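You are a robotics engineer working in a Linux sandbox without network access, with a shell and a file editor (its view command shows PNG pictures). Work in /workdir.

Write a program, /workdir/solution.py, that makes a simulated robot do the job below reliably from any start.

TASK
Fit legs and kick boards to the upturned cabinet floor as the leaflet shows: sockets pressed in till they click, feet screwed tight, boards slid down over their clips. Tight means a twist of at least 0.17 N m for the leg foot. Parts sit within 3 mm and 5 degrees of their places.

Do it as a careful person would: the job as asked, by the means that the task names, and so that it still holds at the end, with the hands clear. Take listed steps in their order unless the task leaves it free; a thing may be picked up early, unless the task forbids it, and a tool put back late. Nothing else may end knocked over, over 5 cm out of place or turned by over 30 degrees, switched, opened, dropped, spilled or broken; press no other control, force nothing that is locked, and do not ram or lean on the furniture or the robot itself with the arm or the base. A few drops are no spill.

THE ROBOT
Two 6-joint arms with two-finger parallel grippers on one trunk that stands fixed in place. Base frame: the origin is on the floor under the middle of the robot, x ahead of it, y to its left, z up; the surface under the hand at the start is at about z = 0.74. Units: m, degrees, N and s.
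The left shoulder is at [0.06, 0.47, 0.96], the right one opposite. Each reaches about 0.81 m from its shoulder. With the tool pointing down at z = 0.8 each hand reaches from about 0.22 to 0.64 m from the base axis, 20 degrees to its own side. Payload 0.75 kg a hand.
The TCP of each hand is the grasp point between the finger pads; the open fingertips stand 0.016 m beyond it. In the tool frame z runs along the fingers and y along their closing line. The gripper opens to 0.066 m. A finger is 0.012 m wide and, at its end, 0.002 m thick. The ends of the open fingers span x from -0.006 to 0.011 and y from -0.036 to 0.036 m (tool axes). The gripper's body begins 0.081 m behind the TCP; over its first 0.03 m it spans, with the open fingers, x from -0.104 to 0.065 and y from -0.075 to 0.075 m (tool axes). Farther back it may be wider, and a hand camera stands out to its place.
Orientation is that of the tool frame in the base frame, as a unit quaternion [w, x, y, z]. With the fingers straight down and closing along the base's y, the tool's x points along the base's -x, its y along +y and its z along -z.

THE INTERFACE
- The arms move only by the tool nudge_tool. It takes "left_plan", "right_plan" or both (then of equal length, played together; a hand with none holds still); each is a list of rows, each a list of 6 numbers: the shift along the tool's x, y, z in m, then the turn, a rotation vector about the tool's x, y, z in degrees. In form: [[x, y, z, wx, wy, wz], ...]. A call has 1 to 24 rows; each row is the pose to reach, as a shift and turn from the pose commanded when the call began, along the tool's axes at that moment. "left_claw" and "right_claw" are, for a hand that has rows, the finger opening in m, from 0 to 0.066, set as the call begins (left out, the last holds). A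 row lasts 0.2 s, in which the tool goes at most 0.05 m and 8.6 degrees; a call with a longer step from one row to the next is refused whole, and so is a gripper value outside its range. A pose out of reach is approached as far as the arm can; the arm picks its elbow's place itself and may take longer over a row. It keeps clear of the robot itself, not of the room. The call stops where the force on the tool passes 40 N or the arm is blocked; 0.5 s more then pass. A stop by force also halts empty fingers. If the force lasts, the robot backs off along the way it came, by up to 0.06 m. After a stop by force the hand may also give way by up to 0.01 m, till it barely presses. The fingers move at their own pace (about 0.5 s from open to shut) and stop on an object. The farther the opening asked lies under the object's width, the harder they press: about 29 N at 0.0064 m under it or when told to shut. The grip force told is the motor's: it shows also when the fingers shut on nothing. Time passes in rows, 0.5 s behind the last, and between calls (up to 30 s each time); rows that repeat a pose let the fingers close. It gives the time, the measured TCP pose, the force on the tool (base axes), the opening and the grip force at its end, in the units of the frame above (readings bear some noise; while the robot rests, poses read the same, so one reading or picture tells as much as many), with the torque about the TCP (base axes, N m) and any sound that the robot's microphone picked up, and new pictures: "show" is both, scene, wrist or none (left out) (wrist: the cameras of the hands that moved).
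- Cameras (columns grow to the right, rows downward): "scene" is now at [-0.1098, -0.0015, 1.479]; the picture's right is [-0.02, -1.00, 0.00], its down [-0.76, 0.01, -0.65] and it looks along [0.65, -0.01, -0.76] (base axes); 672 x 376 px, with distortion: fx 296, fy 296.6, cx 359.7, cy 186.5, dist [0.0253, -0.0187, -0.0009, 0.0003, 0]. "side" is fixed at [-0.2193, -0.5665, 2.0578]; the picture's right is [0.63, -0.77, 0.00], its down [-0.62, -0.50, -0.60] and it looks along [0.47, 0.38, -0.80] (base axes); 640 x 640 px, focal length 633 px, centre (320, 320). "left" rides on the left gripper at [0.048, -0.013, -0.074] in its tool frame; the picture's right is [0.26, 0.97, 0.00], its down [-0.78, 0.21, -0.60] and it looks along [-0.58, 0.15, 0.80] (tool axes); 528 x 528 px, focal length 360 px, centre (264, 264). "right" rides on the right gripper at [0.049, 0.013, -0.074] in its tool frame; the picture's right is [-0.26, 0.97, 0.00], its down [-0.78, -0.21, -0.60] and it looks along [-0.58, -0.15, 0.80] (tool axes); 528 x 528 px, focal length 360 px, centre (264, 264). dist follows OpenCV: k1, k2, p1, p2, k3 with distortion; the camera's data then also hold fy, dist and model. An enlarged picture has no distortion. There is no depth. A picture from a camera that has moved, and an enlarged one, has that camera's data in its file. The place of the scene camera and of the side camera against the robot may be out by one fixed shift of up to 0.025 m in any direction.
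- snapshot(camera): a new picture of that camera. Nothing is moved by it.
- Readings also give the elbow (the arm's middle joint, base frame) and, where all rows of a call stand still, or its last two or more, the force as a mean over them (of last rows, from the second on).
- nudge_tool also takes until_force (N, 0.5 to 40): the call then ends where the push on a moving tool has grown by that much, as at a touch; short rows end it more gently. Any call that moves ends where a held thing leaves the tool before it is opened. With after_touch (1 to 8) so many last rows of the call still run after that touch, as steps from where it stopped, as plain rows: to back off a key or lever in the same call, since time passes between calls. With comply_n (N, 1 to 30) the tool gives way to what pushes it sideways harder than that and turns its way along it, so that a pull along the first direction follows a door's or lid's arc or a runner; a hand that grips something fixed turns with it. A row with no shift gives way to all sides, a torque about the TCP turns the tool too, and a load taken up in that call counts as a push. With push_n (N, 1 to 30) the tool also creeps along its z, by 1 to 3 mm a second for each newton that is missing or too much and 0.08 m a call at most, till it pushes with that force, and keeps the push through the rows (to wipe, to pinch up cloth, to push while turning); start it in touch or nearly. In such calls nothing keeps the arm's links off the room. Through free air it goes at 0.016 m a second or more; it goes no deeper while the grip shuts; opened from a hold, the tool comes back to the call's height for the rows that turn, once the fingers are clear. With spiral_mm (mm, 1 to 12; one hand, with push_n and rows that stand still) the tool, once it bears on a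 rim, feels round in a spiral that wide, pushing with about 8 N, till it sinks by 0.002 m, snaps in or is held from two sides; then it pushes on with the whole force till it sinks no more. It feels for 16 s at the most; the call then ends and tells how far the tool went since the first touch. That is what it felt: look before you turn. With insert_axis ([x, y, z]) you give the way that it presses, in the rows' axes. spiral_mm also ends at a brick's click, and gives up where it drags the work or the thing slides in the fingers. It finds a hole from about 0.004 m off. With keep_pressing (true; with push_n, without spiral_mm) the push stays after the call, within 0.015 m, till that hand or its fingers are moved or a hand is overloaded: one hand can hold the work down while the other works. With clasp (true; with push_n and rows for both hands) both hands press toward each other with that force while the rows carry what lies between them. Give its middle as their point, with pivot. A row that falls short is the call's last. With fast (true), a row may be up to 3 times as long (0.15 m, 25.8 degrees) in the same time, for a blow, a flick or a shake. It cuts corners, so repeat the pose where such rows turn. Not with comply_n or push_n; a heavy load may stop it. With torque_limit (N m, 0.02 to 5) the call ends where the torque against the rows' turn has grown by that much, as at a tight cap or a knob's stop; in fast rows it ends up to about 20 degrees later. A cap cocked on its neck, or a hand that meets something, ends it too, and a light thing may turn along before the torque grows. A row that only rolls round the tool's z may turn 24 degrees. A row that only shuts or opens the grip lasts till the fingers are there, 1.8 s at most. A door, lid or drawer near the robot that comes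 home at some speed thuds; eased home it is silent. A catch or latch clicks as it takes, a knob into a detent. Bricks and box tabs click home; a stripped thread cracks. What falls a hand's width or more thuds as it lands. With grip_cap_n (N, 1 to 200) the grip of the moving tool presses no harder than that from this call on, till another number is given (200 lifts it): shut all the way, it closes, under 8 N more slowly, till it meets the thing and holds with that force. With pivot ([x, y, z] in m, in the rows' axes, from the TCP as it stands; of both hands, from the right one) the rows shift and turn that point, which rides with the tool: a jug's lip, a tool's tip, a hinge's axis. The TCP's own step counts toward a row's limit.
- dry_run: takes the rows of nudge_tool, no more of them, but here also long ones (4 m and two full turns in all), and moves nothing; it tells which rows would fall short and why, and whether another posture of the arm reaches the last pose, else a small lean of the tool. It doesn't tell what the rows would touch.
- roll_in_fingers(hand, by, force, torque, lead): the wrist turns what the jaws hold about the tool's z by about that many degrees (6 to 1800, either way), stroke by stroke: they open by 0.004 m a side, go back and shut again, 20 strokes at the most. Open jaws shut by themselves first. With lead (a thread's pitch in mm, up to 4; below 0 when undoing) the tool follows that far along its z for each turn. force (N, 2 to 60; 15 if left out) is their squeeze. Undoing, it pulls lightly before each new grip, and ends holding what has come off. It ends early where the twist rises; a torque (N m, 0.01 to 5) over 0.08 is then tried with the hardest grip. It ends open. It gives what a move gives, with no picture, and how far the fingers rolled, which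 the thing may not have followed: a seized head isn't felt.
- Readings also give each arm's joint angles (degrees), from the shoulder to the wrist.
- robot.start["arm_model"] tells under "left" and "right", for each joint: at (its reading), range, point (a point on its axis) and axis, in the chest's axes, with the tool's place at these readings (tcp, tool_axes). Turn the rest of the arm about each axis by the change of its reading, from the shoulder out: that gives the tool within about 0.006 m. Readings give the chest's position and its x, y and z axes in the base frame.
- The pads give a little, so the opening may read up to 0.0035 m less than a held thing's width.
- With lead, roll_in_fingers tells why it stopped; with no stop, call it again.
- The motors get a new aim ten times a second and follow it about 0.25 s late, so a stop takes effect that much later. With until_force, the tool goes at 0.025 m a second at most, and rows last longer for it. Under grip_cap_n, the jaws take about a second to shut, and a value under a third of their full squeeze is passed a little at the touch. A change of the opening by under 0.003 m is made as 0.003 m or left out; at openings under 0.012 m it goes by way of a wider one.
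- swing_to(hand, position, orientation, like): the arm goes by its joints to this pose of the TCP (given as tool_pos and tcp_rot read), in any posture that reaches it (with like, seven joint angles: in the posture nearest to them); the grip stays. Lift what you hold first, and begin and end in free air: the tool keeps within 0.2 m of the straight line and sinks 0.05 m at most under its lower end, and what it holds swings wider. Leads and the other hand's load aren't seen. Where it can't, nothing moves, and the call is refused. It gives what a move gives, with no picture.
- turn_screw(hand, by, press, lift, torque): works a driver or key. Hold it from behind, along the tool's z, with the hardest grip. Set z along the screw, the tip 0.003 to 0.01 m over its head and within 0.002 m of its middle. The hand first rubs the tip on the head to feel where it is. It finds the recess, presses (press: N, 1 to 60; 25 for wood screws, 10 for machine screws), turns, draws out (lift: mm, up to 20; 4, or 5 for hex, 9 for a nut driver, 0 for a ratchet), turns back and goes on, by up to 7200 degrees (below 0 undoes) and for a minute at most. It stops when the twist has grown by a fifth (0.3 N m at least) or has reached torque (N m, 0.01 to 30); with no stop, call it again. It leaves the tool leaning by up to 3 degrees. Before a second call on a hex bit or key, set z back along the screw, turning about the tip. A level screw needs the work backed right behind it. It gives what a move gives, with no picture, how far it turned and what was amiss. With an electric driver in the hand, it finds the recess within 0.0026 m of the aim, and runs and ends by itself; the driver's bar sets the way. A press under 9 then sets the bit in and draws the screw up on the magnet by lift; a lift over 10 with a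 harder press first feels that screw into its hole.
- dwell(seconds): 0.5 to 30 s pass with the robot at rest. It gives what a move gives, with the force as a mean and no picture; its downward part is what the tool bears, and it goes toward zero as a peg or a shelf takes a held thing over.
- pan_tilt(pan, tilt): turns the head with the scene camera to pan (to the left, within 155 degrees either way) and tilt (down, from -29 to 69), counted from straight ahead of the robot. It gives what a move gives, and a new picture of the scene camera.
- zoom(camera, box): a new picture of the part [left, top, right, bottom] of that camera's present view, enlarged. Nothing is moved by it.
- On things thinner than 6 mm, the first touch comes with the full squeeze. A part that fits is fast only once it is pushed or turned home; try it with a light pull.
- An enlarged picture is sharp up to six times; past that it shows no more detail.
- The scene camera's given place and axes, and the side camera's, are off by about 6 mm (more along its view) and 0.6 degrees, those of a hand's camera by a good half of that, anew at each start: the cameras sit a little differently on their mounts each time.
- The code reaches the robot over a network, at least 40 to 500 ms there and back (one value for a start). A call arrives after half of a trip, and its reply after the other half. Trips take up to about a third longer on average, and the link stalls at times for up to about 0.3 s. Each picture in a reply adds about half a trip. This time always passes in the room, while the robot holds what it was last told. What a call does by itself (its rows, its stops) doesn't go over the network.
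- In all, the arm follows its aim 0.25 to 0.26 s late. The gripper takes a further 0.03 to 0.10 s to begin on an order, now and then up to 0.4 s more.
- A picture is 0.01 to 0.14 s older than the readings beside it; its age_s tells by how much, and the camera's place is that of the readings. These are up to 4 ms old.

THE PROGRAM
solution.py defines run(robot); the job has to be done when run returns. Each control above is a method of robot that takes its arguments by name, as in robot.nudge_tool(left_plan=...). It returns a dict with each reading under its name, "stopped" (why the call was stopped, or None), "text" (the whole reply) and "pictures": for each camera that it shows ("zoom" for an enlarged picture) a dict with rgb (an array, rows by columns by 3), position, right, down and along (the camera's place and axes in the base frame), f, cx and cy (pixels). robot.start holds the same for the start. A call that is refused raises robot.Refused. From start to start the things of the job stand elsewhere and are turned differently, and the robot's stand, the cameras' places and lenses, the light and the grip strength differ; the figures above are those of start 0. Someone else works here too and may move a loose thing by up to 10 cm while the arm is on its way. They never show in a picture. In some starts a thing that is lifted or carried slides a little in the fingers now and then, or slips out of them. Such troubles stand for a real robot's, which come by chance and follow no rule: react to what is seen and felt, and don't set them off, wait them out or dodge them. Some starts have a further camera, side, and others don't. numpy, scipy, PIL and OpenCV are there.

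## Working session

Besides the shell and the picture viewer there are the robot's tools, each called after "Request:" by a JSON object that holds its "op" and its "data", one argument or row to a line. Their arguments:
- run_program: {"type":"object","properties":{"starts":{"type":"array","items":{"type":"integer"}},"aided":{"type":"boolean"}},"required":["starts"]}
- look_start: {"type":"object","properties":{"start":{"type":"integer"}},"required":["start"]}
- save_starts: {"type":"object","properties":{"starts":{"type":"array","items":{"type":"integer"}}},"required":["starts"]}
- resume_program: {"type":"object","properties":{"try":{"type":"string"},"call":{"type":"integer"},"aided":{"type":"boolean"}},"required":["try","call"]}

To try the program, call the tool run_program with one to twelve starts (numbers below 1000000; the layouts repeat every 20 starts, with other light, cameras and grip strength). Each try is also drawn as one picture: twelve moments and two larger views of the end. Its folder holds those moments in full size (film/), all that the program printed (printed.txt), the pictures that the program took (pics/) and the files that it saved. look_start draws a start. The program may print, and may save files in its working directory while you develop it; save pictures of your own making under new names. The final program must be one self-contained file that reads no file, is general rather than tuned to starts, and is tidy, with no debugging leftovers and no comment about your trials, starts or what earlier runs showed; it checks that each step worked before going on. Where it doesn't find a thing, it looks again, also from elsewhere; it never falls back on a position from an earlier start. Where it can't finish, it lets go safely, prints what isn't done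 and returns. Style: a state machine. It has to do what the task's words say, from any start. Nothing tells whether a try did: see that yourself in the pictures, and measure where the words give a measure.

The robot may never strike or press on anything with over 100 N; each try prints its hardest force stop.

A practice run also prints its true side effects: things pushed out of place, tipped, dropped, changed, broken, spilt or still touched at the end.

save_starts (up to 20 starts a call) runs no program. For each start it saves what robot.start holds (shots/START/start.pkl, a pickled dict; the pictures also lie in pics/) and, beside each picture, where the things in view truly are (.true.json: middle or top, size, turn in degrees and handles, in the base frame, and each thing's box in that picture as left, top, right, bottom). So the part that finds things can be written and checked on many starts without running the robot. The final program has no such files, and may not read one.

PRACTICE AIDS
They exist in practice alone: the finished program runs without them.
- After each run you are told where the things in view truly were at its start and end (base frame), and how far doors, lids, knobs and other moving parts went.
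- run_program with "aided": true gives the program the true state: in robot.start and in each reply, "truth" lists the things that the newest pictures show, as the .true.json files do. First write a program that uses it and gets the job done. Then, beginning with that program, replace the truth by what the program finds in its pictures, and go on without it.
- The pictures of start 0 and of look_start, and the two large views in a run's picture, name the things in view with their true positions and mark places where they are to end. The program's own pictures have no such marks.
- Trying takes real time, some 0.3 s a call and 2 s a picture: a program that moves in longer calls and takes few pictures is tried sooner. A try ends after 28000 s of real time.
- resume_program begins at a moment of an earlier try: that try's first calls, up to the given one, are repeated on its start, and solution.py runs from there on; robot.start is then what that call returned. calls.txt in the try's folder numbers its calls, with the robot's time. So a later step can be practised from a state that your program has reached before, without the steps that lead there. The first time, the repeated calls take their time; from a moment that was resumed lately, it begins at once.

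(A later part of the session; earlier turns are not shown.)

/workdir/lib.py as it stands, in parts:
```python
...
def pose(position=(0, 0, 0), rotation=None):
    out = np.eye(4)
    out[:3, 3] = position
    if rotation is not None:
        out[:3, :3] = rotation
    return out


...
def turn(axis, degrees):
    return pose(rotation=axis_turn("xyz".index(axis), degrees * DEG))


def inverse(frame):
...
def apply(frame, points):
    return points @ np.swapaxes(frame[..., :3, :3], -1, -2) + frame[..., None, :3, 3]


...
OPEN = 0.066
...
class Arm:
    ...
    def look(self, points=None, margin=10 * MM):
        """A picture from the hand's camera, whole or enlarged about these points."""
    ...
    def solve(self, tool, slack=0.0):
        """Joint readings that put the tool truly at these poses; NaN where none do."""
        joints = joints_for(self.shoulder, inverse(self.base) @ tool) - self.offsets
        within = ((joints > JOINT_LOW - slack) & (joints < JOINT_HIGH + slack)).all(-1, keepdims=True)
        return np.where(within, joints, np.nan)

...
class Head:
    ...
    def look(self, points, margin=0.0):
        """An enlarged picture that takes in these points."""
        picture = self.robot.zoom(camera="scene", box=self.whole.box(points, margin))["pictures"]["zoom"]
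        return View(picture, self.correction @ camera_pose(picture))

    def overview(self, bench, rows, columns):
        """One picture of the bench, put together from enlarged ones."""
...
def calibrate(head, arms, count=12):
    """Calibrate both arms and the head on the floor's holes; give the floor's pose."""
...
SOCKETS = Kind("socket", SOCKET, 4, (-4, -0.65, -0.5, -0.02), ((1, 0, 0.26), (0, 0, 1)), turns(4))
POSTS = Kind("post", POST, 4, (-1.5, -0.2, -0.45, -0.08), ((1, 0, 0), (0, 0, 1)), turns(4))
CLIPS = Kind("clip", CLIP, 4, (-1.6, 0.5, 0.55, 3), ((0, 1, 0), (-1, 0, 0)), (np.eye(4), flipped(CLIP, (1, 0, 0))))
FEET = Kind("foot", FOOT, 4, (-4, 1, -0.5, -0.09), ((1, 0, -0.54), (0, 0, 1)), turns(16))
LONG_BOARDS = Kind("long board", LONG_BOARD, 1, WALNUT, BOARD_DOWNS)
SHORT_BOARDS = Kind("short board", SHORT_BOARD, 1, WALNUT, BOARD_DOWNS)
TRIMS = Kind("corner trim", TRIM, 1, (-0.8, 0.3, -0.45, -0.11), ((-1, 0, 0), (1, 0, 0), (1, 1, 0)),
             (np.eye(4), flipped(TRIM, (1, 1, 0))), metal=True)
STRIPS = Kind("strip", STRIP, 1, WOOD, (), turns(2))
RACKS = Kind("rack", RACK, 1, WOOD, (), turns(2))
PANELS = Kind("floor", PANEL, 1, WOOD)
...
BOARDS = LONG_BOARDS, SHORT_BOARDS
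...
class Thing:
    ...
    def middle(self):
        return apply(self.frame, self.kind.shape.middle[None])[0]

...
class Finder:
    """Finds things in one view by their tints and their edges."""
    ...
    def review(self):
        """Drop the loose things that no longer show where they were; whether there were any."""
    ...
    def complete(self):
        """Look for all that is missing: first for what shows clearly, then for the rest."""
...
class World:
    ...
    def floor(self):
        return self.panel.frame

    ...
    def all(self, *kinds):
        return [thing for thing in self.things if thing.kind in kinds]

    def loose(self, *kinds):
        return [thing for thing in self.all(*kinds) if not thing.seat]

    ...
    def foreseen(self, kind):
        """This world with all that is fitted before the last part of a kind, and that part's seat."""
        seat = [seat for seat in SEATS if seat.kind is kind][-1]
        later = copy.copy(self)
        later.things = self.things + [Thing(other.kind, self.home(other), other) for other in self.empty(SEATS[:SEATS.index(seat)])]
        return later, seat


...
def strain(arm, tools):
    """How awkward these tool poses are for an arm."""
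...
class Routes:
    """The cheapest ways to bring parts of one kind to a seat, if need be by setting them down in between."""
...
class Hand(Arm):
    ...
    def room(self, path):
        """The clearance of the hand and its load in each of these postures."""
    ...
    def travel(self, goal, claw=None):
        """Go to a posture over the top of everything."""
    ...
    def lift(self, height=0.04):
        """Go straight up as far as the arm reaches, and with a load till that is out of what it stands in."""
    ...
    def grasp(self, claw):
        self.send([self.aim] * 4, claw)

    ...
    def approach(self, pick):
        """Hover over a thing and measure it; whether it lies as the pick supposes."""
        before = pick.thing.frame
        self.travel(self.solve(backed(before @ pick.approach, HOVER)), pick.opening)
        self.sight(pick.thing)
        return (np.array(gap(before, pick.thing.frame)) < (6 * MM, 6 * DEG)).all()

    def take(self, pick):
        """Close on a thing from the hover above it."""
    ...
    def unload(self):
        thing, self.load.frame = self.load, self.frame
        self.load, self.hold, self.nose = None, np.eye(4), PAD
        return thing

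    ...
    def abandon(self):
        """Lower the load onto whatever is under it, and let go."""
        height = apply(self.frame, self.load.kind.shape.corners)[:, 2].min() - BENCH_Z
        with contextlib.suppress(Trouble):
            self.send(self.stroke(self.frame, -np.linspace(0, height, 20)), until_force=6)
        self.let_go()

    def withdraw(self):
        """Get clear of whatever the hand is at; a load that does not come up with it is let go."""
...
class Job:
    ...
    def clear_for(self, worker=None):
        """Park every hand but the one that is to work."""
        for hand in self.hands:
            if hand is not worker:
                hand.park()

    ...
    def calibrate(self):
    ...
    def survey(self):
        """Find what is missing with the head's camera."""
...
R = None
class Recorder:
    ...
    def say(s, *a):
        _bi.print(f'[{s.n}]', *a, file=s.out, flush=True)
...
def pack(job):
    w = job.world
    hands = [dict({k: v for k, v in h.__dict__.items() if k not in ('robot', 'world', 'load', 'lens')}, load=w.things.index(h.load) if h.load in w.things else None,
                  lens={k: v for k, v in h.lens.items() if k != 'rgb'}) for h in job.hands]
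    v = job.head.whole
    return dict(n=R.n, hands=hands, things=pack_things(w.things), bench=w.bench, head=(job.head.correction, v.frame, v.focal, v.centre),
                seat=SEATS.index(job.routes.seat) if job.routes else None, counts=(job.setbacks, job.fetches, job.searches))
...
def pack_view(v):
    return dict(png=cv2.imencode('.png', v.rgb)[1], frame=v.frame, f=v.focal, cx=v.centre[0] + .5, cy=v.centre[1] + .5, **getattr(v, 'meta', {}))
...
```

View /workdir/tmp/o.jpg

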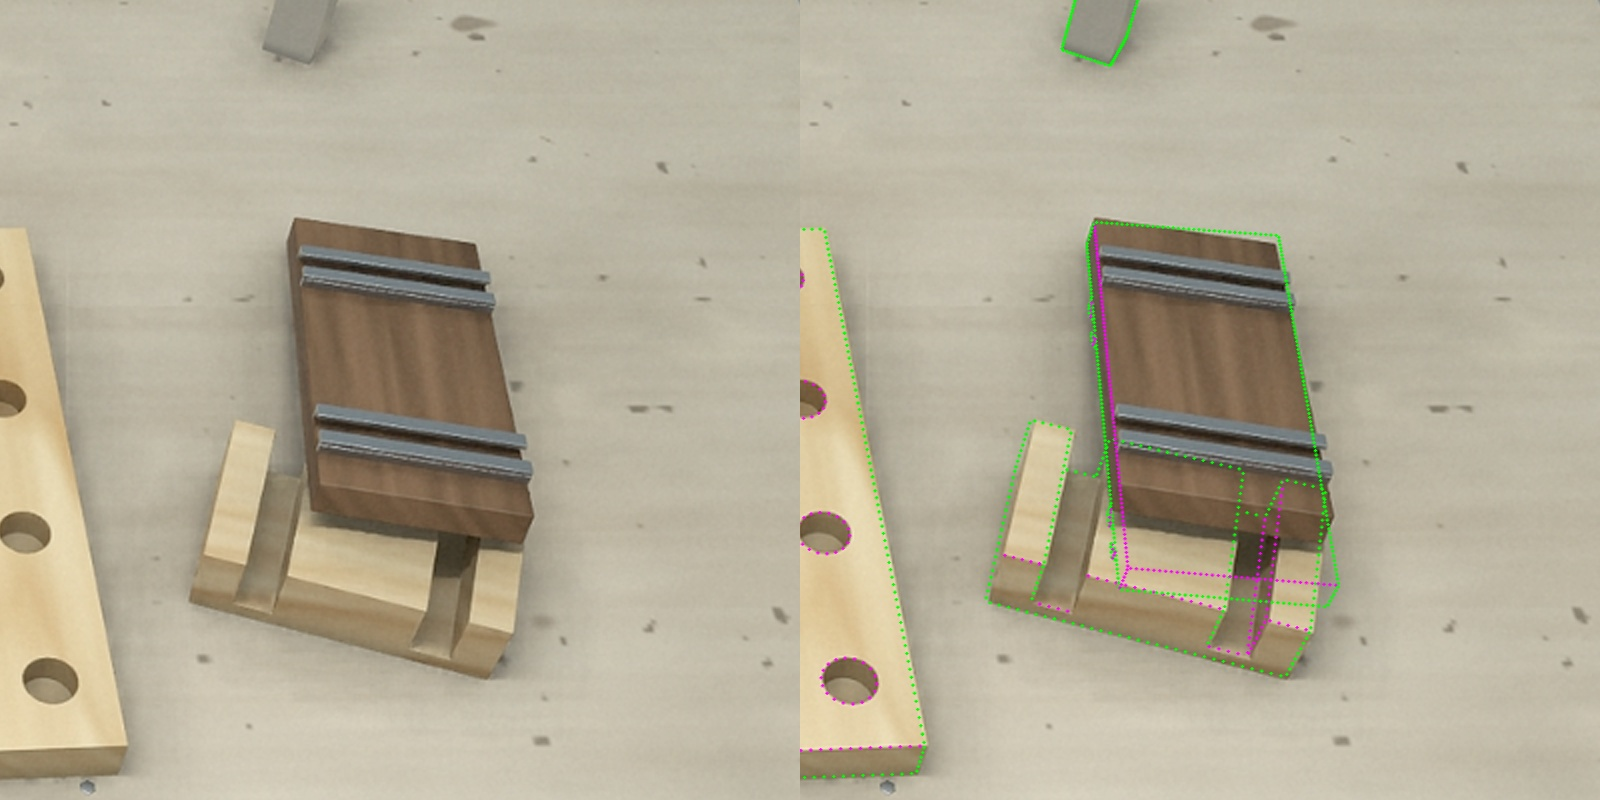

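View /workdir/tmp/s.jpg

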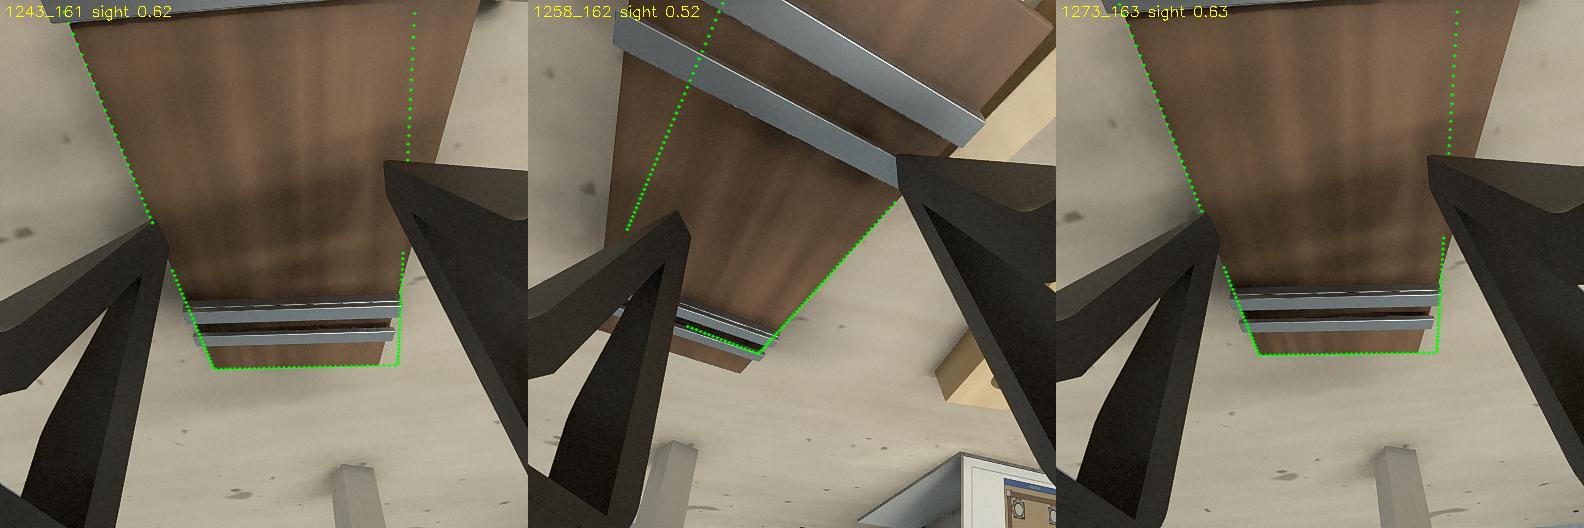

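```bash
cd /workdir && sed -n 1,40p src/p5_calib.py; cat src/p1_base.py | sed -n 1,70p; cat build.py; cat plan.py
```

```text
# ---------------------------------------------------------------- calibration

class Head:
    """The scene camera, set to look over the bench."""

    def __init__(self, robot):
        self.robot = robot
        picture = robot.pan_tilt(pan=0, tilt=52)["pictures"]["scene"]
        self.correction = np.eye(4)
        self.whole = View(picture, camera_pose(picture))

    def look(self, points, margin=0.0):
        """An enlarged picture that takes in these points."""
        picture = self.robot.zoom(camera="scene", box=self.whole.box(points, margin))["pictures"]["zoom"]
        return View(picture, self.correction @ camera_pose(picture))

    def overview(self, bench, rows, columns):
        """One picture of the bench, put together from enlarged ones."""
        (near, right), (far, left) = bench
        pixels = self.whole.pixels(np.array([[x, y, z] for x in (near, far - 0.06) for y in (right + 0.04, left - 0.04)
                                             for z in (BENCH_Z, BENCH_Z + 0.06)]))
        low, high = np.maximum(pixels.min(0), 0), np.minimum(pixels.max(0), self.whole.size)
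        tile = (high - low) / [columns, rows]
        scale = min(1 / ((tile + 6) / self.whole.size).max(), 3.4)
        centre = (self.whole.centre - low) * scale
        whole = View({"rgb": np.zeros((*((high - low) * scale).astype(int)[::-1], 3), np.uint8),
                      "f": self.whole.focal * scale, "cx": centre[0], "cy": centre[1]}, self.whole.frame)
        for column, row in itertools.product(range(columns), range(rows)):
            corners = low + tile * [[column, row], [column + 1, row + 1]] + [[-3], [3]]
            view = self.look(self.whole.on_level(corners, BENCH_Z))
            cv2.warpPerspective(view.rgb, whole.matrix @ np.linalg.inv(view.matrix), whole.size.tolist(), whole.rgb,
                                cv2.INTER_LINEAR, cv2.BORDER_TRANSPARENT)
        return whole

    def settle(self, given, true):
        self.correction = true @ inverse(given) @ self.correction
        self.whole.frame = true @ inverse(given) @ self.whole.frame


def level_pose(x, y, z, angle):
"""Fit legs, kick boards and corner trim to an upturned cabinet floor.

The floor's hole pattern calibrates the head camera and both arms. Every part is
then found, measured again from the hand, gripped, measured in the fingers, set
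in its place and checked. Poses are 4x4 matrices in the base frame; lengths are
in metres and angles in radians unless a name or a helper says otherwise.
"""
import collections
import contextlib
import copy
import functools
import itertools
from dataclasses import dataclass

import cv2
import numpy as np
from scipy.optimize import least_squares
from scipy.spatial import ConvexHull
from scipy.spatial.transform import Rotation

MM = 1e-3
DEG = np.pi / 180
BENCH_Z = 0.74
UP = np.array([0.0, 0.0, 1.0])


# ---------------------------------------------------------------- poses

def pose(position=(0, 0, 0), rotation=None):
    out = np.eye(4)
    out[:3, 3] = position
    if rotation is not None:
        out[:3, :3] = rotation
    return out


def shift(x=0.0, y=0.0, z=0.0):
    return pose((x, y, z))


def axis_turn(axis, angle):
    """Rotation matrices about a coordinate axis, for one angle or an array."""
    angle = np.asarray(angle, float)
    i, j = (axis + 1) % 3, (axis + 2) % 3
    out = np.zeros(angle.shape + (3, 3))
    out[..., axis, axis] = 1
    out[..., i, i] = out[..., j, j] = np.cos(angle)
    out[..., j, i] = np.sin(angle)
    out[..., i, j] = -out[..., j, i]
    return out


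def turn(axis, degrees):
    return pose(rotation=axis_turn("xyz".index(axis), degrees * DEG))


def inverse(frame):
    out = np.zeros_like(frame)
    back = np.swapaxes(frame[..., :3, :3], -1, -2)
    out[..., :3, :3] = back
    out[..., :3, 3] = -(back @ frame[..., :3, 3:])[..., 0]
    out[..., 3, 3] = 1
    return out


def apply(frame, points):
    return points @ np.swapaxes(frame[..., :3, :3], -1, -2) + frame[..., None, :3, 3]


def step_pose(step):
"""python3 build.py                     -> solution.py (final)
   python3 build.py dev [exp.py] [runs/X/sNNNN.pkl] -> with recorder, extra files, a state to resume from
   python3 build.py lib                 -> lib.py (for offline work)"""
import base64, glob, sys
text = '\n\n'.join(open(f).read().strip('\n') + '\n' for f in sorted(glob.glob('/workdir/src/p*.py')))
dev = '\n\n' + open('/workdir/dev_rec.py').read()
open('/workdir/lib.py', 'w').write(text + dev)
if sys.argv[1:] != ['lib']:
    if sys.argv[1:]:
        text += dev
    for f in sys.argv[2:]:
        text += '\n\n' + (open(f).read() if f.endswith('.py') else f'RESUME = {base64.b64encode(open(f, "rb").read())!r}\n')
    compile(text, 'solution.py', 'exec')
    open('/workdir/solution.py', 'w').write(text)
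"""offline kinematic run of the whole Job with perfect perception"""
from det import *
import lib, traceback
class Fake:
    start=pickle.load(open('/workdir/shots/0/start.pkl','rb'))
    class Refused(Exception): pass
LOG=[]
class FakeHand(Hand):
    pad=0; rows=0; calls=0; rise=0
    def send(s,aims,claw=None,**k):
        rows=s.rows_to(aims,3 if k.get('fast') else 1); FakeHand.rows+=len(rows); FakeHand.calls+=1+len(rows)//24
        s.aim=aims[-1]; q=s.aim-s.lead(s.aim,s.sense); s.joints=s.aim-s.lead(q,s.sense)
        if claw is not None: s.opening=max(min(claw,OPEN),s.pad)
    def follow(s,path,claw=None,extra=0.):
        if len(path)>8 and s.travelling:
            c=np.array([s.joints,*path]); p=np.linspace(c[:-1],c[1:],6).reshape(-1,6); r=s.room(p).min()
            if r<2*MM: LOG.append(f'[room {r*1e3:.0f}]')
        Hand.follow(s,path,claw,extra)
    travelling=False
    def travel(s,*a):
        s.travelling=True
        try: Hand.travel(s,*a)
        finally: s.travelling=False
    def swing(s,j): s.aim=j+s.lead(j,0); s.joints=j; s.sense=np.zeros(6)
    def sight(s,t): pass
    def take(s,p):
        s.pad=p.width-.6*MM; Hand.take(s,p); s.pad=0
    def measure_load(s): s.load.frame=s.tool@s.hold
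    def reseat(s,p): LOG.append(f'reseat-{p.thing.kind.name[:2]}{p.arm.side[0]}{tilt_of(p.thing.frame@p.approach):.0f}c{p.cost:.1f}w{p.width*1e3:.0f}o{p.opening*1e3:.0f}'); Hand.reseat(s,p)
    def check_load(s): pass
    def measure_guide(s,g,m): return np.eye(4)
    def clicked(s): return True
    def yield_to(s,*a,**k): return 0
    def set_down(s,f): LOG.append('down'); Hand.set_down(s,f)
    def gauge(s,t,*a):
        h=s.world.home(t.seat)
        if t.kind is FEET: t.frame=raised(h,max(t.frame[2,3]-h[2,3]-s.rise,0)); s.rise=0
        elif s.tamped: t.frame=h
        s.tamped=False
        return t.frame[2,3]-h[2,3]
    tamped=False
    def tamp(s,t,tool): LOG.append(f'tamp{s.side[0]}{tilt_of(tool):.0f}'); s.tamped=True; Hand.tamp(s,t,tool)
    def turn_wheel(s,tools,sq):
        Hand.turn_wheel(s,tools,sq); s.rise+=len(tools)*5/360*PITCH; return .4 if sq>10 else .1
    def screw(s,f,sw): LOG.append(f'sw{s.side[0]}{len(sw)*5}/{tilt_of(sw[0]):.0f}'); Hand.screw(s,f,sw)
class FakeJob(Job):
    def check(s):
        s.fumbles=0
        for b in s.world.all(*BOARDS,TRIMS):
            if b.seat and b.fast and b.tries<1+(b.kind is TRIMS): b.askew=True
        s.clear_for(); return s.choose if s.setbacks<8 else None
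    def survey(s): return None
    def fetch(s):
        p=s.pick; n=SEATS.index(s.routes.seat)
        if p.cost>4 or n>15 or s.routes.world is not s.world: LOG.append(f'{p.thing.kind.name[:2]}{n}{p.arm.side[0]}{tilt_of(p.thing.frame@p.approach):.0f}c{p.cost:.0f}')
        else: LOG.append(p.arm.side[0])
        return Job.fetch(s)
def said(*a):
    LOG.append('<<'+str(a[0])+'>>')
    if sys.exc_info()[1] is not None and not isinstance(sys.exc_info()[1],Trouble): LOG.append(traceback.format_exc())
lib.print=said; lib.by_bore=lambda f,*a:f
def make(s):
    V,c=L(s); W=world(s,c); j=FakeJob(Fake); j.hands=[FakeHand(Fake,d['side']) for d in c['arms']]; j.world=W
    for h,d in zip(j.hands,c['arms']): h.__dict__.update(d); h.world=W; h.swing(h.rest); h.parked=True
    return j
if __name__=='__main__':
    for s in map(int,sys.argv[1:]):
        LOG.clear(); FakeHand.rows=FakeHand.calls=0; t0=time.time(); j=make(s); j.run(j.choose)
        import resource; print(s,f'{time.time()-t0:.0f}s mem={resource.getrusage(0).ru_maxrss>>10} n={j.fetches} rows={FakeHand.rows} calls={FakeHand.calls}',' '.join(LOG),flush=True)
```

```bash
cd /workdir
cat > exp18.py <<'E'
def drop_one(robot, job, kind, rng, skip):
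    w = job.world
    things = [t for t in w.loose(kind) if t not in skip]
    routes = Routes(w, job.hands, w.foreseen(kind)[1])
    picks = [p for p in routes.picks(things) if p.cost < 8]
    if not picks: return None
    pick = min(picks, key=lambda p: p.cost + 2 * rng.random()); hand = pick.arm
    job.clear_for(hand)
    if not hand.approach(pick): return None
    hand.take(pick); hand.lift()
    obstacles = w.all(RACKS, RACKS, STRIPS, PANELS) + [t for t in w.loose(*BOARDS) if t is not pick.thing] + w.all(RACKS)
    for k in range(300):
        o = obstacles[rng.integers(len(obstacles))] if k < 200 else w.things[rng.integers(len(w.things))]
        p = apply(o.frame, o.kind.shape.points)[rng.integers(len(o.kind.shape.points))]
        place = np.r_[p[:2] + rng.normal(0, .012 + .25 * kind.shape.radius, 2), rng.uniform(.885, .93)]
        if not (w.bench[0, 0] + .09 < place[0] < .62): continue
        mid = apply(hand.frame, kind.shape.middle[None])[0]
        frame = pose(place) @ turn('z', rng.uniform(-60, 60)) @ turn('y', rng.uniform(-20, 20)) @ turn('x', rng.uniform(-15, 15)) @ pose(-mid) @ hand.frame
        tool = frame @ inverse(hand.hold)
        if strain(hand, tool) < 6 and hand.room(hand.solve(tool)[None])[0] > .004: break
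    hand.travel(hand.solve(tool))
    thing = hand.unload(); hand.grasp(OPEN); w.things.remove(thing); job.clear_for()
    R.say('>>> DROPPED', kind.name, (place * 1e3).round())
    return place

def main(robot, job):
    job.calibrate(); job.survey()
    w = job.world; rng = np.random.default_rng(int(abs(w.floor[0, 3]) * 1e8) % 10000); skip = []
    order = [FEET, POSTS, CLIPS, SOCKETS, TRIMS, FEET, SHORT_BOARDS, POSTS, LONG_BOARDS]
    for kind in [order[k] for k in rng.permutation(len(order))]:
        if _tm.time() - R.t0 > 1150: break
        try:
            place = drop_one(robot, job, kind, rng, skip)
            if place is None: continue
            before = pack(job); old = list(w.things)
            view = job.head.overview(w.bench, 2, 3); truth = robot.log[-1]['reply'].get('truth')
            zoom = job.head.look(np.array([[*place[:2], .77]]), .16)
            finder = Finder(view, w); finder.review(); finder.complete()
            skip += [t for t in w.things if t not in old]
            _pk.dump(dict(kind=kind.name, place=place, before=before, after=pack(job), view=pack_view(view), zoom=pack_view(zoom), truth=robot.log[-1]['reply'].get('truth')), open(f'd{R.n:04d}.pkl', 'wb'))
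        except (Trouble, ValueError) as e:
            print('Setback:', e)
            for h in job.hands:
                if not h.parked:
                    h.withdraw()
                    if h.load: h.abandon()
            job.survey()
E
python3 build.py dev exp18.py
```

```text
(no output)
```

Request:
{"op": "run_program", "data": {
  "starts": [0,2,3,5,7,9,11,12,16,18],
  "aided": true
}}

```text
start 0: the program ran to its end; ended at 446 s after 221 calls; force stops 0; side effects: none; picture: runs/033_start0/film.png
truly, at the start (base frame, m): leg post middle [0.671, 0.342, 0.78], turned -5.0 degrees; leg post middle [0.285, 0.141, 0.78], turned -83.0 degrees; leg post middle [0.472, 0.499, 0.78], turned 76.0 degrees; leg post middle [0.61, 0.279, 0.78], turned -123.0 degrees; kick board clip middle [0.569, 0.416, 0.747], turned 128.0 degrees; kick board clip middle [0.427, 0.42, 0.747], turned 111.0 degrees; kick board clip middle [0.307, 0.559, 0.747], turned 176.0 degrees; kick board clip middle [0.756, 0.391, 0.747], turned -66.0 degrees; long kick board middle [0.731, -0.405, 0.785], turned 83.0 degrees; short kick board middle [0.308, -0.344, 0.785], turned 101.0 degrees; corner trim middle [0.658, -0.416, 0.785], turned -128.0 degrees; leg socket middle [0.335, 0.252, 0.76], turned -94.0 degrees; leg socket middle [0.309, 0.366, 0.76], turned -83.0 degrees; leg socket middle [0.671, 0.05, 0.76], turned -35.0 degrees; leg socket middle [0.501, 0.255, 0.76], turned -158.0 degrees; leg foot middle [0.563, -0.42, 0.759], turned -98.0 degrees
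truly, at the end (base frame, m): leg post middle [0.671, 0.342, 0.78], turned -5.0 degrees; leg post middle [0.441, 0.037, 0.773], turned -145.0 degrees; leg post middle [0.466, 0.091, 0.784], turned 58.0 degrees; leg post middle [0.61, 0.279, 0.78], turned -122.0 degrees; kick board clip middle [0.569, 0.416, 0.747], turned 128.0 degrees; kick board clip middle [0.427, 0.42, 0.747], turned 111.0 degrees; kick board clip middle [0.579, 0.297, 0.747], turned -33.0 degrees; kick board clip middle [0.756, 0.391, 0.747], turned -66.0 degrees; long kick board middle [0.511, 0.007, 0.769], turned 75.0 degrees; short kick board middle [0.336, -0.213, 0.769], turned 47.0 degrees; corner trim middle [0.263, -0.285, 0.776], turned -155.0 degrees; leg socket middle [0.405, 0.263, 0.76], turned -101.0 degrees; leg socket middle [0.309, 0.366, 0.76], turned -83.0 degrees; leg socket middle [0.671, 0.05, 0.76], turned -35.0 degrees; leg socket middle [0.489, 0.284, 0.76], turned -154.0 degrees; leg foot middle [0.563, -0.42, 0.759], turned -98.0 degrees

start 2: the program ran to its end; ended at 417 s after 227 calls; force stops 0; side effects: none; picture: runs/033_start2/film.png
truly, at the start (base frame, m): leg post middle [0.566, 0.293, 0.78], turned -144.0 degrees; leg post middle [0.677, 0.041, 0.78], turned -9.0 degrees; leg post middle [0.343, 0.234, 0.78], turned -97.0 degrees; leg post middle [0.511, 0.104, 0.78], turned 125.0 degrees; kick board clip middle [0.446, 0.272, 0.747], turned -16.0 degrees; kick board clip middle [0.317, 0.309, 0.747], turned 89.0 degrees; kick board clip middle [0.316, 0.419, 0.747], turned -22.0 degrees; kick board clip middle [0.69, 0.379, 0.747], turned 179.0 degrees; long kick board middle [0.428, -0.439, 0.793], turned -5.0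 degrees; short kick board middle [0.421, -0.515, 0.793], turned -5.0 degrees; corner trim middle [0.656, -0.375, 0.785], turned -168.0 degrees; leg socket middle [0.335, 0.142, 0.76], turned 154.0 degrees; leg socket middle [0.411, 0.377, 0.76], turned 122.0 degrees; leg socket middle [0.623, 0.199, 0.76], turned -137.0 degrees; leg socket middle [0.434, 0.175, 0.76], turned 80.0 degrees; leg foot middle [0.298, -0.374, 0.759], turned -87.0 degrees
truly, at the end (base frame, m): leg post middle [0.429, 0.118, 0.763], turned -7.0 degrees; leg post middle [0.677, 0.041, 0.78], turned -9.0 degrees; leg post middle [0.38, 0.149, 0.755], turned -78.0 degrees; leg post middle [0.511, 0.104, 0.78], turned 125.0 degrees; kick board clip middle [0.446, 0.272, 0.747], turned -16.0 degrees; kick board clip middle [0.317, 0.309, 0.747], turned 89.0 degrees; kick board clip middle [0.362, 0.02, 0.765], turned -4.0 degrees; kick board clip middle [0.69, 0.379, 0.747], turned 179.0 degrees; long kick board middle [0.511, -0.427, 0.774], turned -41.0 degrees; short kick board middle [0.396, -0.234, 0.769], turned -4.0 degrees; corner trim middle [0.303, -0.493, 0.754], turned -123.0 degrees; leg socket middle [0.333, 0.142, 0.76], turned 165.0 degrees; leg socket middle [0.415, 0.063, 0.777], turned 167.0 degrees; leg socket middle [0.623, 0.199, 0.76], turned -137.0 degrees; leg socket middle [0.436, 0.18, 0.76], turned 83.0 degrees; leg foot middle [0.439, -0.447, 0.803], turned 123.0 degrees

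start 3: the program ran to its end; ended at 422 s after 197 calls; force stops 0; side effects: none; picture: runs/033_start3/film.png
truly, at the start (base frame, m): leg post middle [0.392, -0.084, 0.78], turned 85.0 degrees; leg post middle [0.472, 0.386, 0.78], turned 7.0 degrees; leg post middle [0.472, 0.098, 0.78], turned 1.0 degrees; leg post middle [0.621, 0.049, 0.78], turned -93.0 degrees; kick board clip middle [0.65, 0.304, 0.747], turned -63.0 degrees; kick board clip middle [0.511, 0.32, 0.747], turned -113.0 degrees; kick board clip middle [0.689, 0.231, 0.747], turned -107.0 degrees; kick board clip middle [0.671, 0.114, 0.747], turned 106.0 degrees; long kick board middle [0.505, -0.45, 0.793], turned 8.0 degrees; short kick board middle [0.516, -0.525, 0.793], turned 8.0 degrees; corner trim middle [0.722, -0.606, 0.785], turned -146.0 degrees; leg socket middle [0.381, -0.204, 0.76], turned -11.0 degrees; leg socket middle [0.415, 0.218, 0.76], turned 21.0 degrees; leg socket middle [0.548, 0.053, 0.76], turned -9.0 degrees; leg socket middle [0.547, 0.216, 0.76], turned 60.0 degrees; leg foot middle [0.373, -0.352, 0.759], turned 140.0 degrees
truly, at the end (base frame, m): leg post middle [0.595, -0.435, 0.878], turned 82.0 degrees; leg post middle [0.472, 0.386, 0.78], turned 7.0 degrees; leg post middle [0.476, 0.508, 0.755], turned -66.0 degrees; leg post middle [0.621, 0.049, 0.78], turned -93.0 degrees; kick board clip middle [0.506, 0.23, 0.767], turned -84.0 degrees; kick board clip middle [0.534, 0.402, 0.747], turned 36.0 degrees; kick board clip middle [0.689, 0.231, 0.747], turned -107.0 degrees; kick board clip middle [0.671, 0.114, 0.747], turned 106.0 degrees; long kick board middle [0.505, -0.45, 0.793], turned 8.0 degrees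; short kick board middle [0.516, -0.525, 0.793], turned 8.0 degrees; corner trim middle [0.49, -0.635, 0.754], turned 172.0 degrees; leg socket middle [0.381, -0.204, 0.76], turned -11.0 degrees; leg socket middle [0.526, 0.315, 0.76], turned 53.0 degrees; leg socket middle [0.548, 0.053, 0.76], turned -9.0 degrees; leg socket middle [0.546, 0.21, 0.76], turned 65.0 degrees; leg foot middle [0.452, -0.418, 0.77], turned -133.0 degrees

start 5: the program ran to its end; ended at 470 s after 213 calls; force stops 0; side effects: none; picture: runs/033_start5/film.png
truly, at the start (base frame, m): leg post middle [0.644, 0.275, 0.78], turned 161.0 degrees; leg post middle [0.591, 0.461, 0.78], turned 13.0 degrees; leg post middle [0.682, 0.453, 0.78], turned 52.0 degrees; leg post middle [0.471, 0.43, 0.78], turned 10.0 degrees; kick board clip middle [0.356, 0.519, 0.747], turned -77.0 degrees; kick board clip middle [0.633, 0.34, 0.747], turned 66.0 degrees; kick board clip middle [0.392, 0.651, 0.747], turned -31.0 degrees; kick board clip middle [0.487, 0.537, 0.747], turned 57.0 degrees; long kick board middle [0.52, -0.43, 0.785], turned 26.0 degrees; short kick board middle [0.435, -0.291, 0.793], turned 0.0 degrees; corner trim middle [0.544, -0.188, 0.785], turned 82.0 degrees; leg socket middle [0.337, 0.309, 0.76], turned 176.0 degrees; leg socket middle [0.47, 0.629, 0.76], turned -178.0 degrees; leg socket middle [0.716, 0.38, 0.76], turned 67.0 degrees; leg socket middle [0.459, 0.331, 0.76], turned -53.0 degrees; leg foot middle [0.279, 0.006, 0.759], turned 79.0 degrees
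truly, at the end (base frame, m): leg post middle [0.644, 0.275, 0.78], turned 161.0 degrees; leg post middle [0.399, 0.353, 0.755], turned 3.0 degrees; leg post middle [0.682, 0.453, 0.78], turned 52.0 degrees; leg post middle [0.466, 0.232, 0.773], turned 51.0 degrees; kick board clip middle [0.356, 0.519, 0.747], turned -77.0 degrees; kick board clip middle [0.633, 0.34, 0.747], turned 66.0 degrees; kick board clip middle [0.392, 0.651, 0.747], turned -31.0 degrees; kick board clip middle [0.253, 0.394, 0.747], turned 146.0 degrees; long kick board middle [0.38, -0.166, 0.779], turned 16.0 degrees; short kick board middle [0.435, -0.291, 0.793], turned 0.0 degrees; corner trim middle [0.523, -0.235, 0.754], turned 49.0 degrees; leg socket middle [0.335, -0.065, 0.767], turned -178.0 degrees; leg socket middle [0.47, 0.629, 0.76], turned -178.0 degrees; leg socket middle [0.716, 0.38, 0.76], turned 67.0 degrees; leg socket middle [0.459, 0.331, 0.76], turned -53.0 degrees; leg foot middle [0.528, -0.055, 0.768], turned -153.0 degrees

start 7: the program ran to its end; ended at 483 s after 223 calls; force stops 0; side effects: leg foot on the floor; leg corner on the floor; picture: runs/033_start7/film.png
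truly, at the start (base frame, m): leg post middle [0.734, 0.246, 0.78], turned 144.0 degrees; leg post middle [0.444, 0.224, 0.78], turned 3.0 degrees; leg post middle [0.573, 0.328, 0.78], turned 123.0 degrees; leg post middle [0.797, 0.285, 0.78], turned -76.0 degrees; kick board clip middle [0.426, 0.334, 0.747], turned -158.0 degrees; kick board clip middle [0.346, 0.321, 0.747], turned -30.0 degrees; kick board clip middle [0.518, 0.402, 0.747], turned -135.0 degrees; kick board clip middle [0.599, 0.209, 0.747], turned 68.0 degrees; long kick board middle [0.439, -0.338, 0.793], turned 4.0 degrees; short kick board middle [0.444, -0.413, 0.793], turned 4.0 degrees; corner trim middle [0.624, -0.35, 0.785], turned -7.0 degrees; leg socket middle [0.36, 0.204, 0.76], turned -97.0 degrees; leg socket middle [0.437, 0.527, 0.76], turned 117.0 degrees; leg socket middle [0.404, 0.414, 0.76], turned 178.0 degrees; leg socket middle [0.327, 0.486, 0.76], turned 100.0 degrees; leg foot middle [0.401, -0.202, 0.767], turned -89.0 degrees
truly, at the end (base frame, m): leg post middle [0.734, 0.246, 0.78], turned 144.0 degrees; leg post middle [0.359, 0.176, 0.785], turned 33.0 degrees; leg post middle [0.433, 0.054, 0.773], turned 142.0 degrees; leg post middle [0.797, 0.285, 0.78], turned -76.0 degrees; kick board clip middle [0.426, 0.334, 0.747], turned -158.0 degrees; kick board clip middle [0.346, 0.321, 0.747], turned -30.0 degrees; kick board clip middle [0.518, 0.402, 0.747], turned -135.0 degrees; kick board clip middle [0.374, -0.104, 0.765], turned 18.0 degrees; long kick board middle [0.5, -0.553, 0.751], turned 7.0 degrees; short kick board middle [0.491, -0.519, 0.774], turned 2.0 degrees; corner trim middle [-0.17, -1.694, 0.016], turned 19.0 degrees;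 leg socket middle [0.355, 0.23, 0.76], turned -105.0 degrees; leg socket middle [0.437, 0.527, 0.76], turned 117.0 degrees; leg socket middle [0.514, 0.171, 0.767], turned -173.0 degrees; leg socket middle [0.327, 0.486, 0.76], turned 100.0 degrees; leg foot middle [0.413, -0.32, 0.795], turned -165.0 degrees

start 9: the program ran to its end; ended at 492 s after 223 calls; force stops 0; side effects: none; picture: runs/033_start9/film.png
truly, at the start (base frame, m): leg post middle [0.478, 0.376, 0.78], turned -79.0 degrees; leg post middle [0.559, 0.307, 0.78], turned -89.0 degrees; leg post middle [0.649, 0.02, 0.78], turned -167.0 degrees; leg post middle [0.356, 0.428, 0.78], turned 84.0 degrees; kick board clip middle [0.281, 0.067, 0.747], turned -1.0 degrees; kick board clip middle [0.427, 0.287, 0.747], turned -92.0 degrees; kick board clip middle [0.637, 0.34, 0.747], turned -158.0 degrees; kick board clip middle [0.559, 0.429, 0.747], turned -157.0 degrees; long kick board middle [0.433, -0.363, 0.793], turned 5.0 degrees; short kick board middle [0.375, -0.481, 0.785], turned 162.0 degrees; corner trim middle [0.579, -0.292, 0.785], turned -75.0 degrees; leg socket middle [0.332, 0.217, 0.76], turned 108.0 degrees; leg socket middle [0.336, 0.301, 0.76], turned 86.0 degrees; leg socket middle [0.522, 0.231, 0.76], turned -97.0 degrees; leg socket middle [0.753, 0.279, 0.76], turned 45.0 degrees; leg foot middle [0.298, -0.295, 0.759], turned -168.0 degrees
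truly, at the end (base frame, m): leg post middle [0.478, 0.376, 0.78], turned -79.0 degrees; leg post middle [0.344, 0.079, 0.773], turned -110.0 degrees; leg post middle [0.649, 0.02, 0.78], turned -167.0 degrees; leg post middle [0.302, 0.095, 0.755], turned -3.0 degrees; kick board clip middle [0.254, 0.054, 0.747], turned 16.0 degrees; kick board clip middle [0.427, 0.287, 0.747], turned -92.0 degrees; kick board clip middle [0.637, 0.34, 0.747], turned -158.0 degrees; kick board clip middle [0.405, 0.05, 0.765], turned -100.0 degrees; long kick board middle [0.443, -0.585, 0.767], turned 47.0 degrees; short kick board middle [0.431, -0.53, 0.751], turned 179.0 degrees; corner trim middle [0.292, -0.422, 0.754], turned 110.0 degrees; leg socket middle [0.327, 0.243, 0.76], turned 125.0 degrees; leg socket middle [0.363, 0.179, 0.76], turned -128.0 degrees; leg socket middle [0.522, 0.231, 0.76], turned -97.0 degrees; leg socket middle [0.753, 0.279, 0.76], turned 45.0 degrees; leg foot middle [0.543, -0.271, 0.758], turned 51.0 degrees

start 11: the program ran to its end; ended at 360 s after 206 calls; force stops 0; side effects: none; picture: runs/033_start11/film.png
truly, at the start (base frame, m): leg post middle [0.745, 0.331, 0.78], turned -125.0 degrees; leg post middle [0.649, 0.199, 0.78], turned -72.0 degrees; leg post middle [0.556, 0.172, 0.78], turned 106.0 degrees; leg post middle [0.641, 0.388, 0.78], turned 133.0 degrees; kick board clip middle [0.388, 0.447, 0.747], turned -5.0 degrees; kick board clip middle [0.521, 0.257, 0.747], turned 110.0 degrees; kick board clip middle [0.457, 0.397, 0.747], turned 86.0 degrees; kick board clip middle [0.442, 0.206, 0.747], turned -79.0 degrees; long kick board middle [0.45, -0.451, 0.793], turned -3.0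 degrees; short kick board middle [0.431, -0.627, 0.785], turned -15.0 degrees; corner trim middle [0.585, -0.564, 0.785], turned 157.0 degrees; leg socket middle [0.472, 0.12, 0.76], turned -164.0 degrees; leg socket middle [0.336, 0.292, 0.76], turned -65.0 degrees; leg socket middle [0.665, 0.277, 0.76], turned -51.0 degrees; leg socket middle [0.374, 0.126, 0.76], turned -69.0 degrees; leg foot middle [0.285, -0.379, 0.759], turned -82.0 degrees
truly, at the end (base frame, m):

start 12: the program ran to its end; ended at 580 s after 237 calls; force stops 0; side effects: leg foot on the floor; leg clip on the floor; picture: runs/033_start12/film.png
truly, at the start (base frame, m): leg post middle [0.589, 0.363, 0.78], turned 38.0 degrees; leg post middle [0.579, 0.155, 0.78], turned -135.0 degrees; leg post middle [0.576, 0.305, 0.78], turned -129.0 degrees; leg post middle [0.663, 0.223, 0.78], turned -64.0 degrees; kick board clip middle [0.32, 0.344, 0.747], turned -88.0 degrees; kick board clip middle [0.416, 0.224, 0.747], turned -9.0 degrees; kick board clip middle [0.409, 0.384, 0.747], turned 146.0 degrees; kick board clip middle [0.489, 0.185, 0.747], turned 178.0 degrees; long kick board middle [0.465, -0.53, 0.785], turned 5.0 degrees; short kick board middle [0.531, -0.61, 0.785], turned -16.0 degrees; corner trim middle [0.666, -0.221, 0.785], turned 108.0 degrees; leg socket middle [0.31, 0.116, 0.76], turned -83.0 degrees; leg socket middle [0.299, 0.222, 0.76], turned -58.0 degrees; leg socket middle [0.455, 0.1, 0.76], turned -68.0 degrees; leg socket middle [0.493, 0.367, 0.76], turned 82.0 degrees; leg foot middle [0.278, -0.212, 0.759], turned -7.0 degrees
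truly, at the end (base frame, m): leg post middle [0.363, 0.093, 0.78], turned 176.0 degrees; leg post middle [0.579, 0.155, 0.78], turned -135.0 degrees; leg post middle [0.431, 0.083, 0.78], turned -165.0 degrees; leg post middle [0.663, 0.223, 0.78], turned -64.0 degrees; kick board clip middle [0.32, 0.344, 0.747], turned -88.0 degrees; kick board clip middle [0.416, 0.224, 0.747], turned -9.0 degrees; kick board clip middle [0.409, 0.384, 0.747], turned 146.0 degrees; kick board clip middle [0.809, 1.137, 0.007], turned 160.0 degrees; long kick board middle [0.444, -0.268, 0.793], turned 40.0 degrees; short kick board middle [0.382, -0.366, 0.785], turned -26.0 degrees; corner trim middle [0.459, -0.413, 0.808], turned -99.0 degrees; leg socket middle [0.307, 0.139, 0.76], turned -23.0 degrees; leg socket middle [0.299, 0.222, 0.76], turned -58.0 degrees; leg socket middle [0.466, 0.104, 0.76], turned -75.0 degrees; leg socket middle [0.465, -0.017, 0.783], turned -9.0 degrees; leg foot middle [-0.074, -0.176, 0.063], turned 161.0 degrees

start 16: the program ran to its end; ended at 407 s after 210 calls; force stops 0; side effects: leg foot on the floor; picture: runs/033_start16/film.png
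truly, at the start (base frame, m): leg post middle [0.647, 0.107, 0.78], turned 73.0 degrees; leg post middle [0.315, 0.392, 0.78], turned 113.0 degrees; leg post middle [0.55, 0.589, 0.78], turned 152.0 degrees; leg post middle [0.638, 0.315, 0.78], turned -144.0 degrees; kick board clip middle [0.347, 0.31, 0.747], turned 89.0 degrees; kick board clip middle [0.298, 0.576, 0.747], turned -33.0 degrees; kick board clip middle [0.462, 0.534, 0.747], turned -83.0 degrees; kick board clip middle [0.656, 0.411, 0.747], turned 50.0 degrees; long kick board middle [0.418, -0.223, 0.793], turned -6.0 degrees; short kick board middle [0.41, -0.299, 0.793], turned -6.0 degrees; corner trim middle [0.466, -0.421, 0.785], turned 169.0 degrees; leg socket middle [0.515, 0.394, 0.76], turned -1.0 degrees; leg socket middle [0.311, 0.481, 0.76], turned -180.0 degrees; leg socket middle [0.427, 0.327, 0.76], turned 92.0 degrees; leg socket middle [0.429, 0.434, 0.76], turned -162.0 degrees; leg foot middle [0.394, -0.416, 0.759], turned 61.0 degrees
truly, at the end (base frame, m): leg post middle [0.647, 0.107, 0.78], turned 73.0 degrees; leg post middle [0.336, 0.298, 0.755], turned -148.0 degrees; leg post middle [0.299, 0.287, 0.755], turned 130.0 degrees; leg post middle [0.638, 0.315, 0.78], turned -144.0 degrees; kick board clip middle [0.372, 0.351, 0.747], turned 18.0 degrees; kick board clip middle [0.424, 0.194, 0.765], turned -31.0 degrees; kick board clip middle [0.462, 0.534, 0.747], turned -83.0 degrees; kick board clip middle [0.656, 0.411, 0.747], turned 50.0 degrees; long kick board middle [0.307, -0.181, 0.765], turned 37.0 degrees; short kick board middle [0.408, -0.299, 0.793], turned -6.0 degrees; corner trim middle [0.526, -0.283, 0.755], turned -114.0 degrees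; leg socket middle [0.517, 0.411, 0.76], turned -156.0 degrees; leg socket middle [0.311, 0.481, 0.76], turned -180.0 degrees; leg socket middle [0.427, 0.327, 0.76], turned 92.0 degrees; leg socket middle [0.429, 0.434, 0.76], turned -162.0 degrees; leg foot middle [0.626, -0.171, 0.758], turned 153.0 degrees

start 18: the program ran to its end; ended at 378 s after 193 calls; force stops 0; side effects: leg foot on the floor; leg foot on the floor; picture: runs/033_start18/film.png
truly, at the start (base frame, m): leg post middle [0.749, 0.367, 0.78], turned 4.0 degrees; leg post middle [0.692, 0.223, 0.78], turned -75.0 degrees; leg post middle [0.584, 0.488, 0.78], turned 98.0 degrees; leg post middle [0.625, 0.545, 0.78], turned 76.0 degrees; kick board clip middle [0.451, 0.411, 0.747], turned 178.0 degrees; kick board clip middle [0.672, 0.341, 0.747], turned 63.0 degrees; kick board clip middle [0.335, 0.417, 0.747], turned 157.0 degrees; kick board clip middle [0.522, 0.418, 0.747], turned 16.0 degrees; long kick board middle [0.554, -0.488, 0.785], turned -139.0 degrees; short kick board middle [0.436, -0.331, 0.793], turned -18.0 degrees; corner trim middle [0.808, -0.339, 0.785], turned -120.0 degrees; leg socket middle [0.368, 0.303, 0.76], turned 118.0 degrees; leg socket middle [0.561, 0.276, 0.76], turned 32.0 degrees; leg socket middle [0.457, 0.297, 0.76], turned -111.0 degrees; leg socket middle [0.721, 0.49, 0.76], turned -49.0 degrees; leg foot middle [0.346, -0.235, 0.759], turned 94.0 degrees
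truly, at the end (base frame, m): leg post middle [0.749, 0.367, 0.78], turned 4.0 degrees; leg post middle [0.692, 0.223, 0.78], turned -75.0 degrees; leg post middle [0.452, 0.093, 0.773], turned 151.0 degrees; leg post middle [0.484, 0.283, 0.755], turned 97.0 degrees; kick board clip middle [0.451, 0.411, 0.747], turned 178.0 degrees; kick board clip middle [0.672, 0.341, 0.747], turned 63.0 degrees; kick board clip middle [0.335, 0.417, 0.747], turned 157.0 degrees; kick board clip middle [0.447, -0.008, 0.765], turned -118.0 degrees; long kick board middle [0.492, -0.214, 0.783], turned 153.0 degrees; short kick board middle [0.438, -0.332, 0.793], turned -18.0 degrees; corner trim middle [0.808, -0.339, 0.785], turned -120.0 degrees; leg socket middle [0.368, 0.303, 0.76], turned 118.0 degrees; leg socket middle [0.561, 0.276, 0.76], turned 32.0 degrees; leg socket middle [0.428, 0.144, 0.79], turned -122.0 degrees; leg socket middle [0.721, 0.49, 0.76], turned -49.0 degrees; leg foot middle [0.207, -0.218, 0.019], turned -33.0 degrees
```

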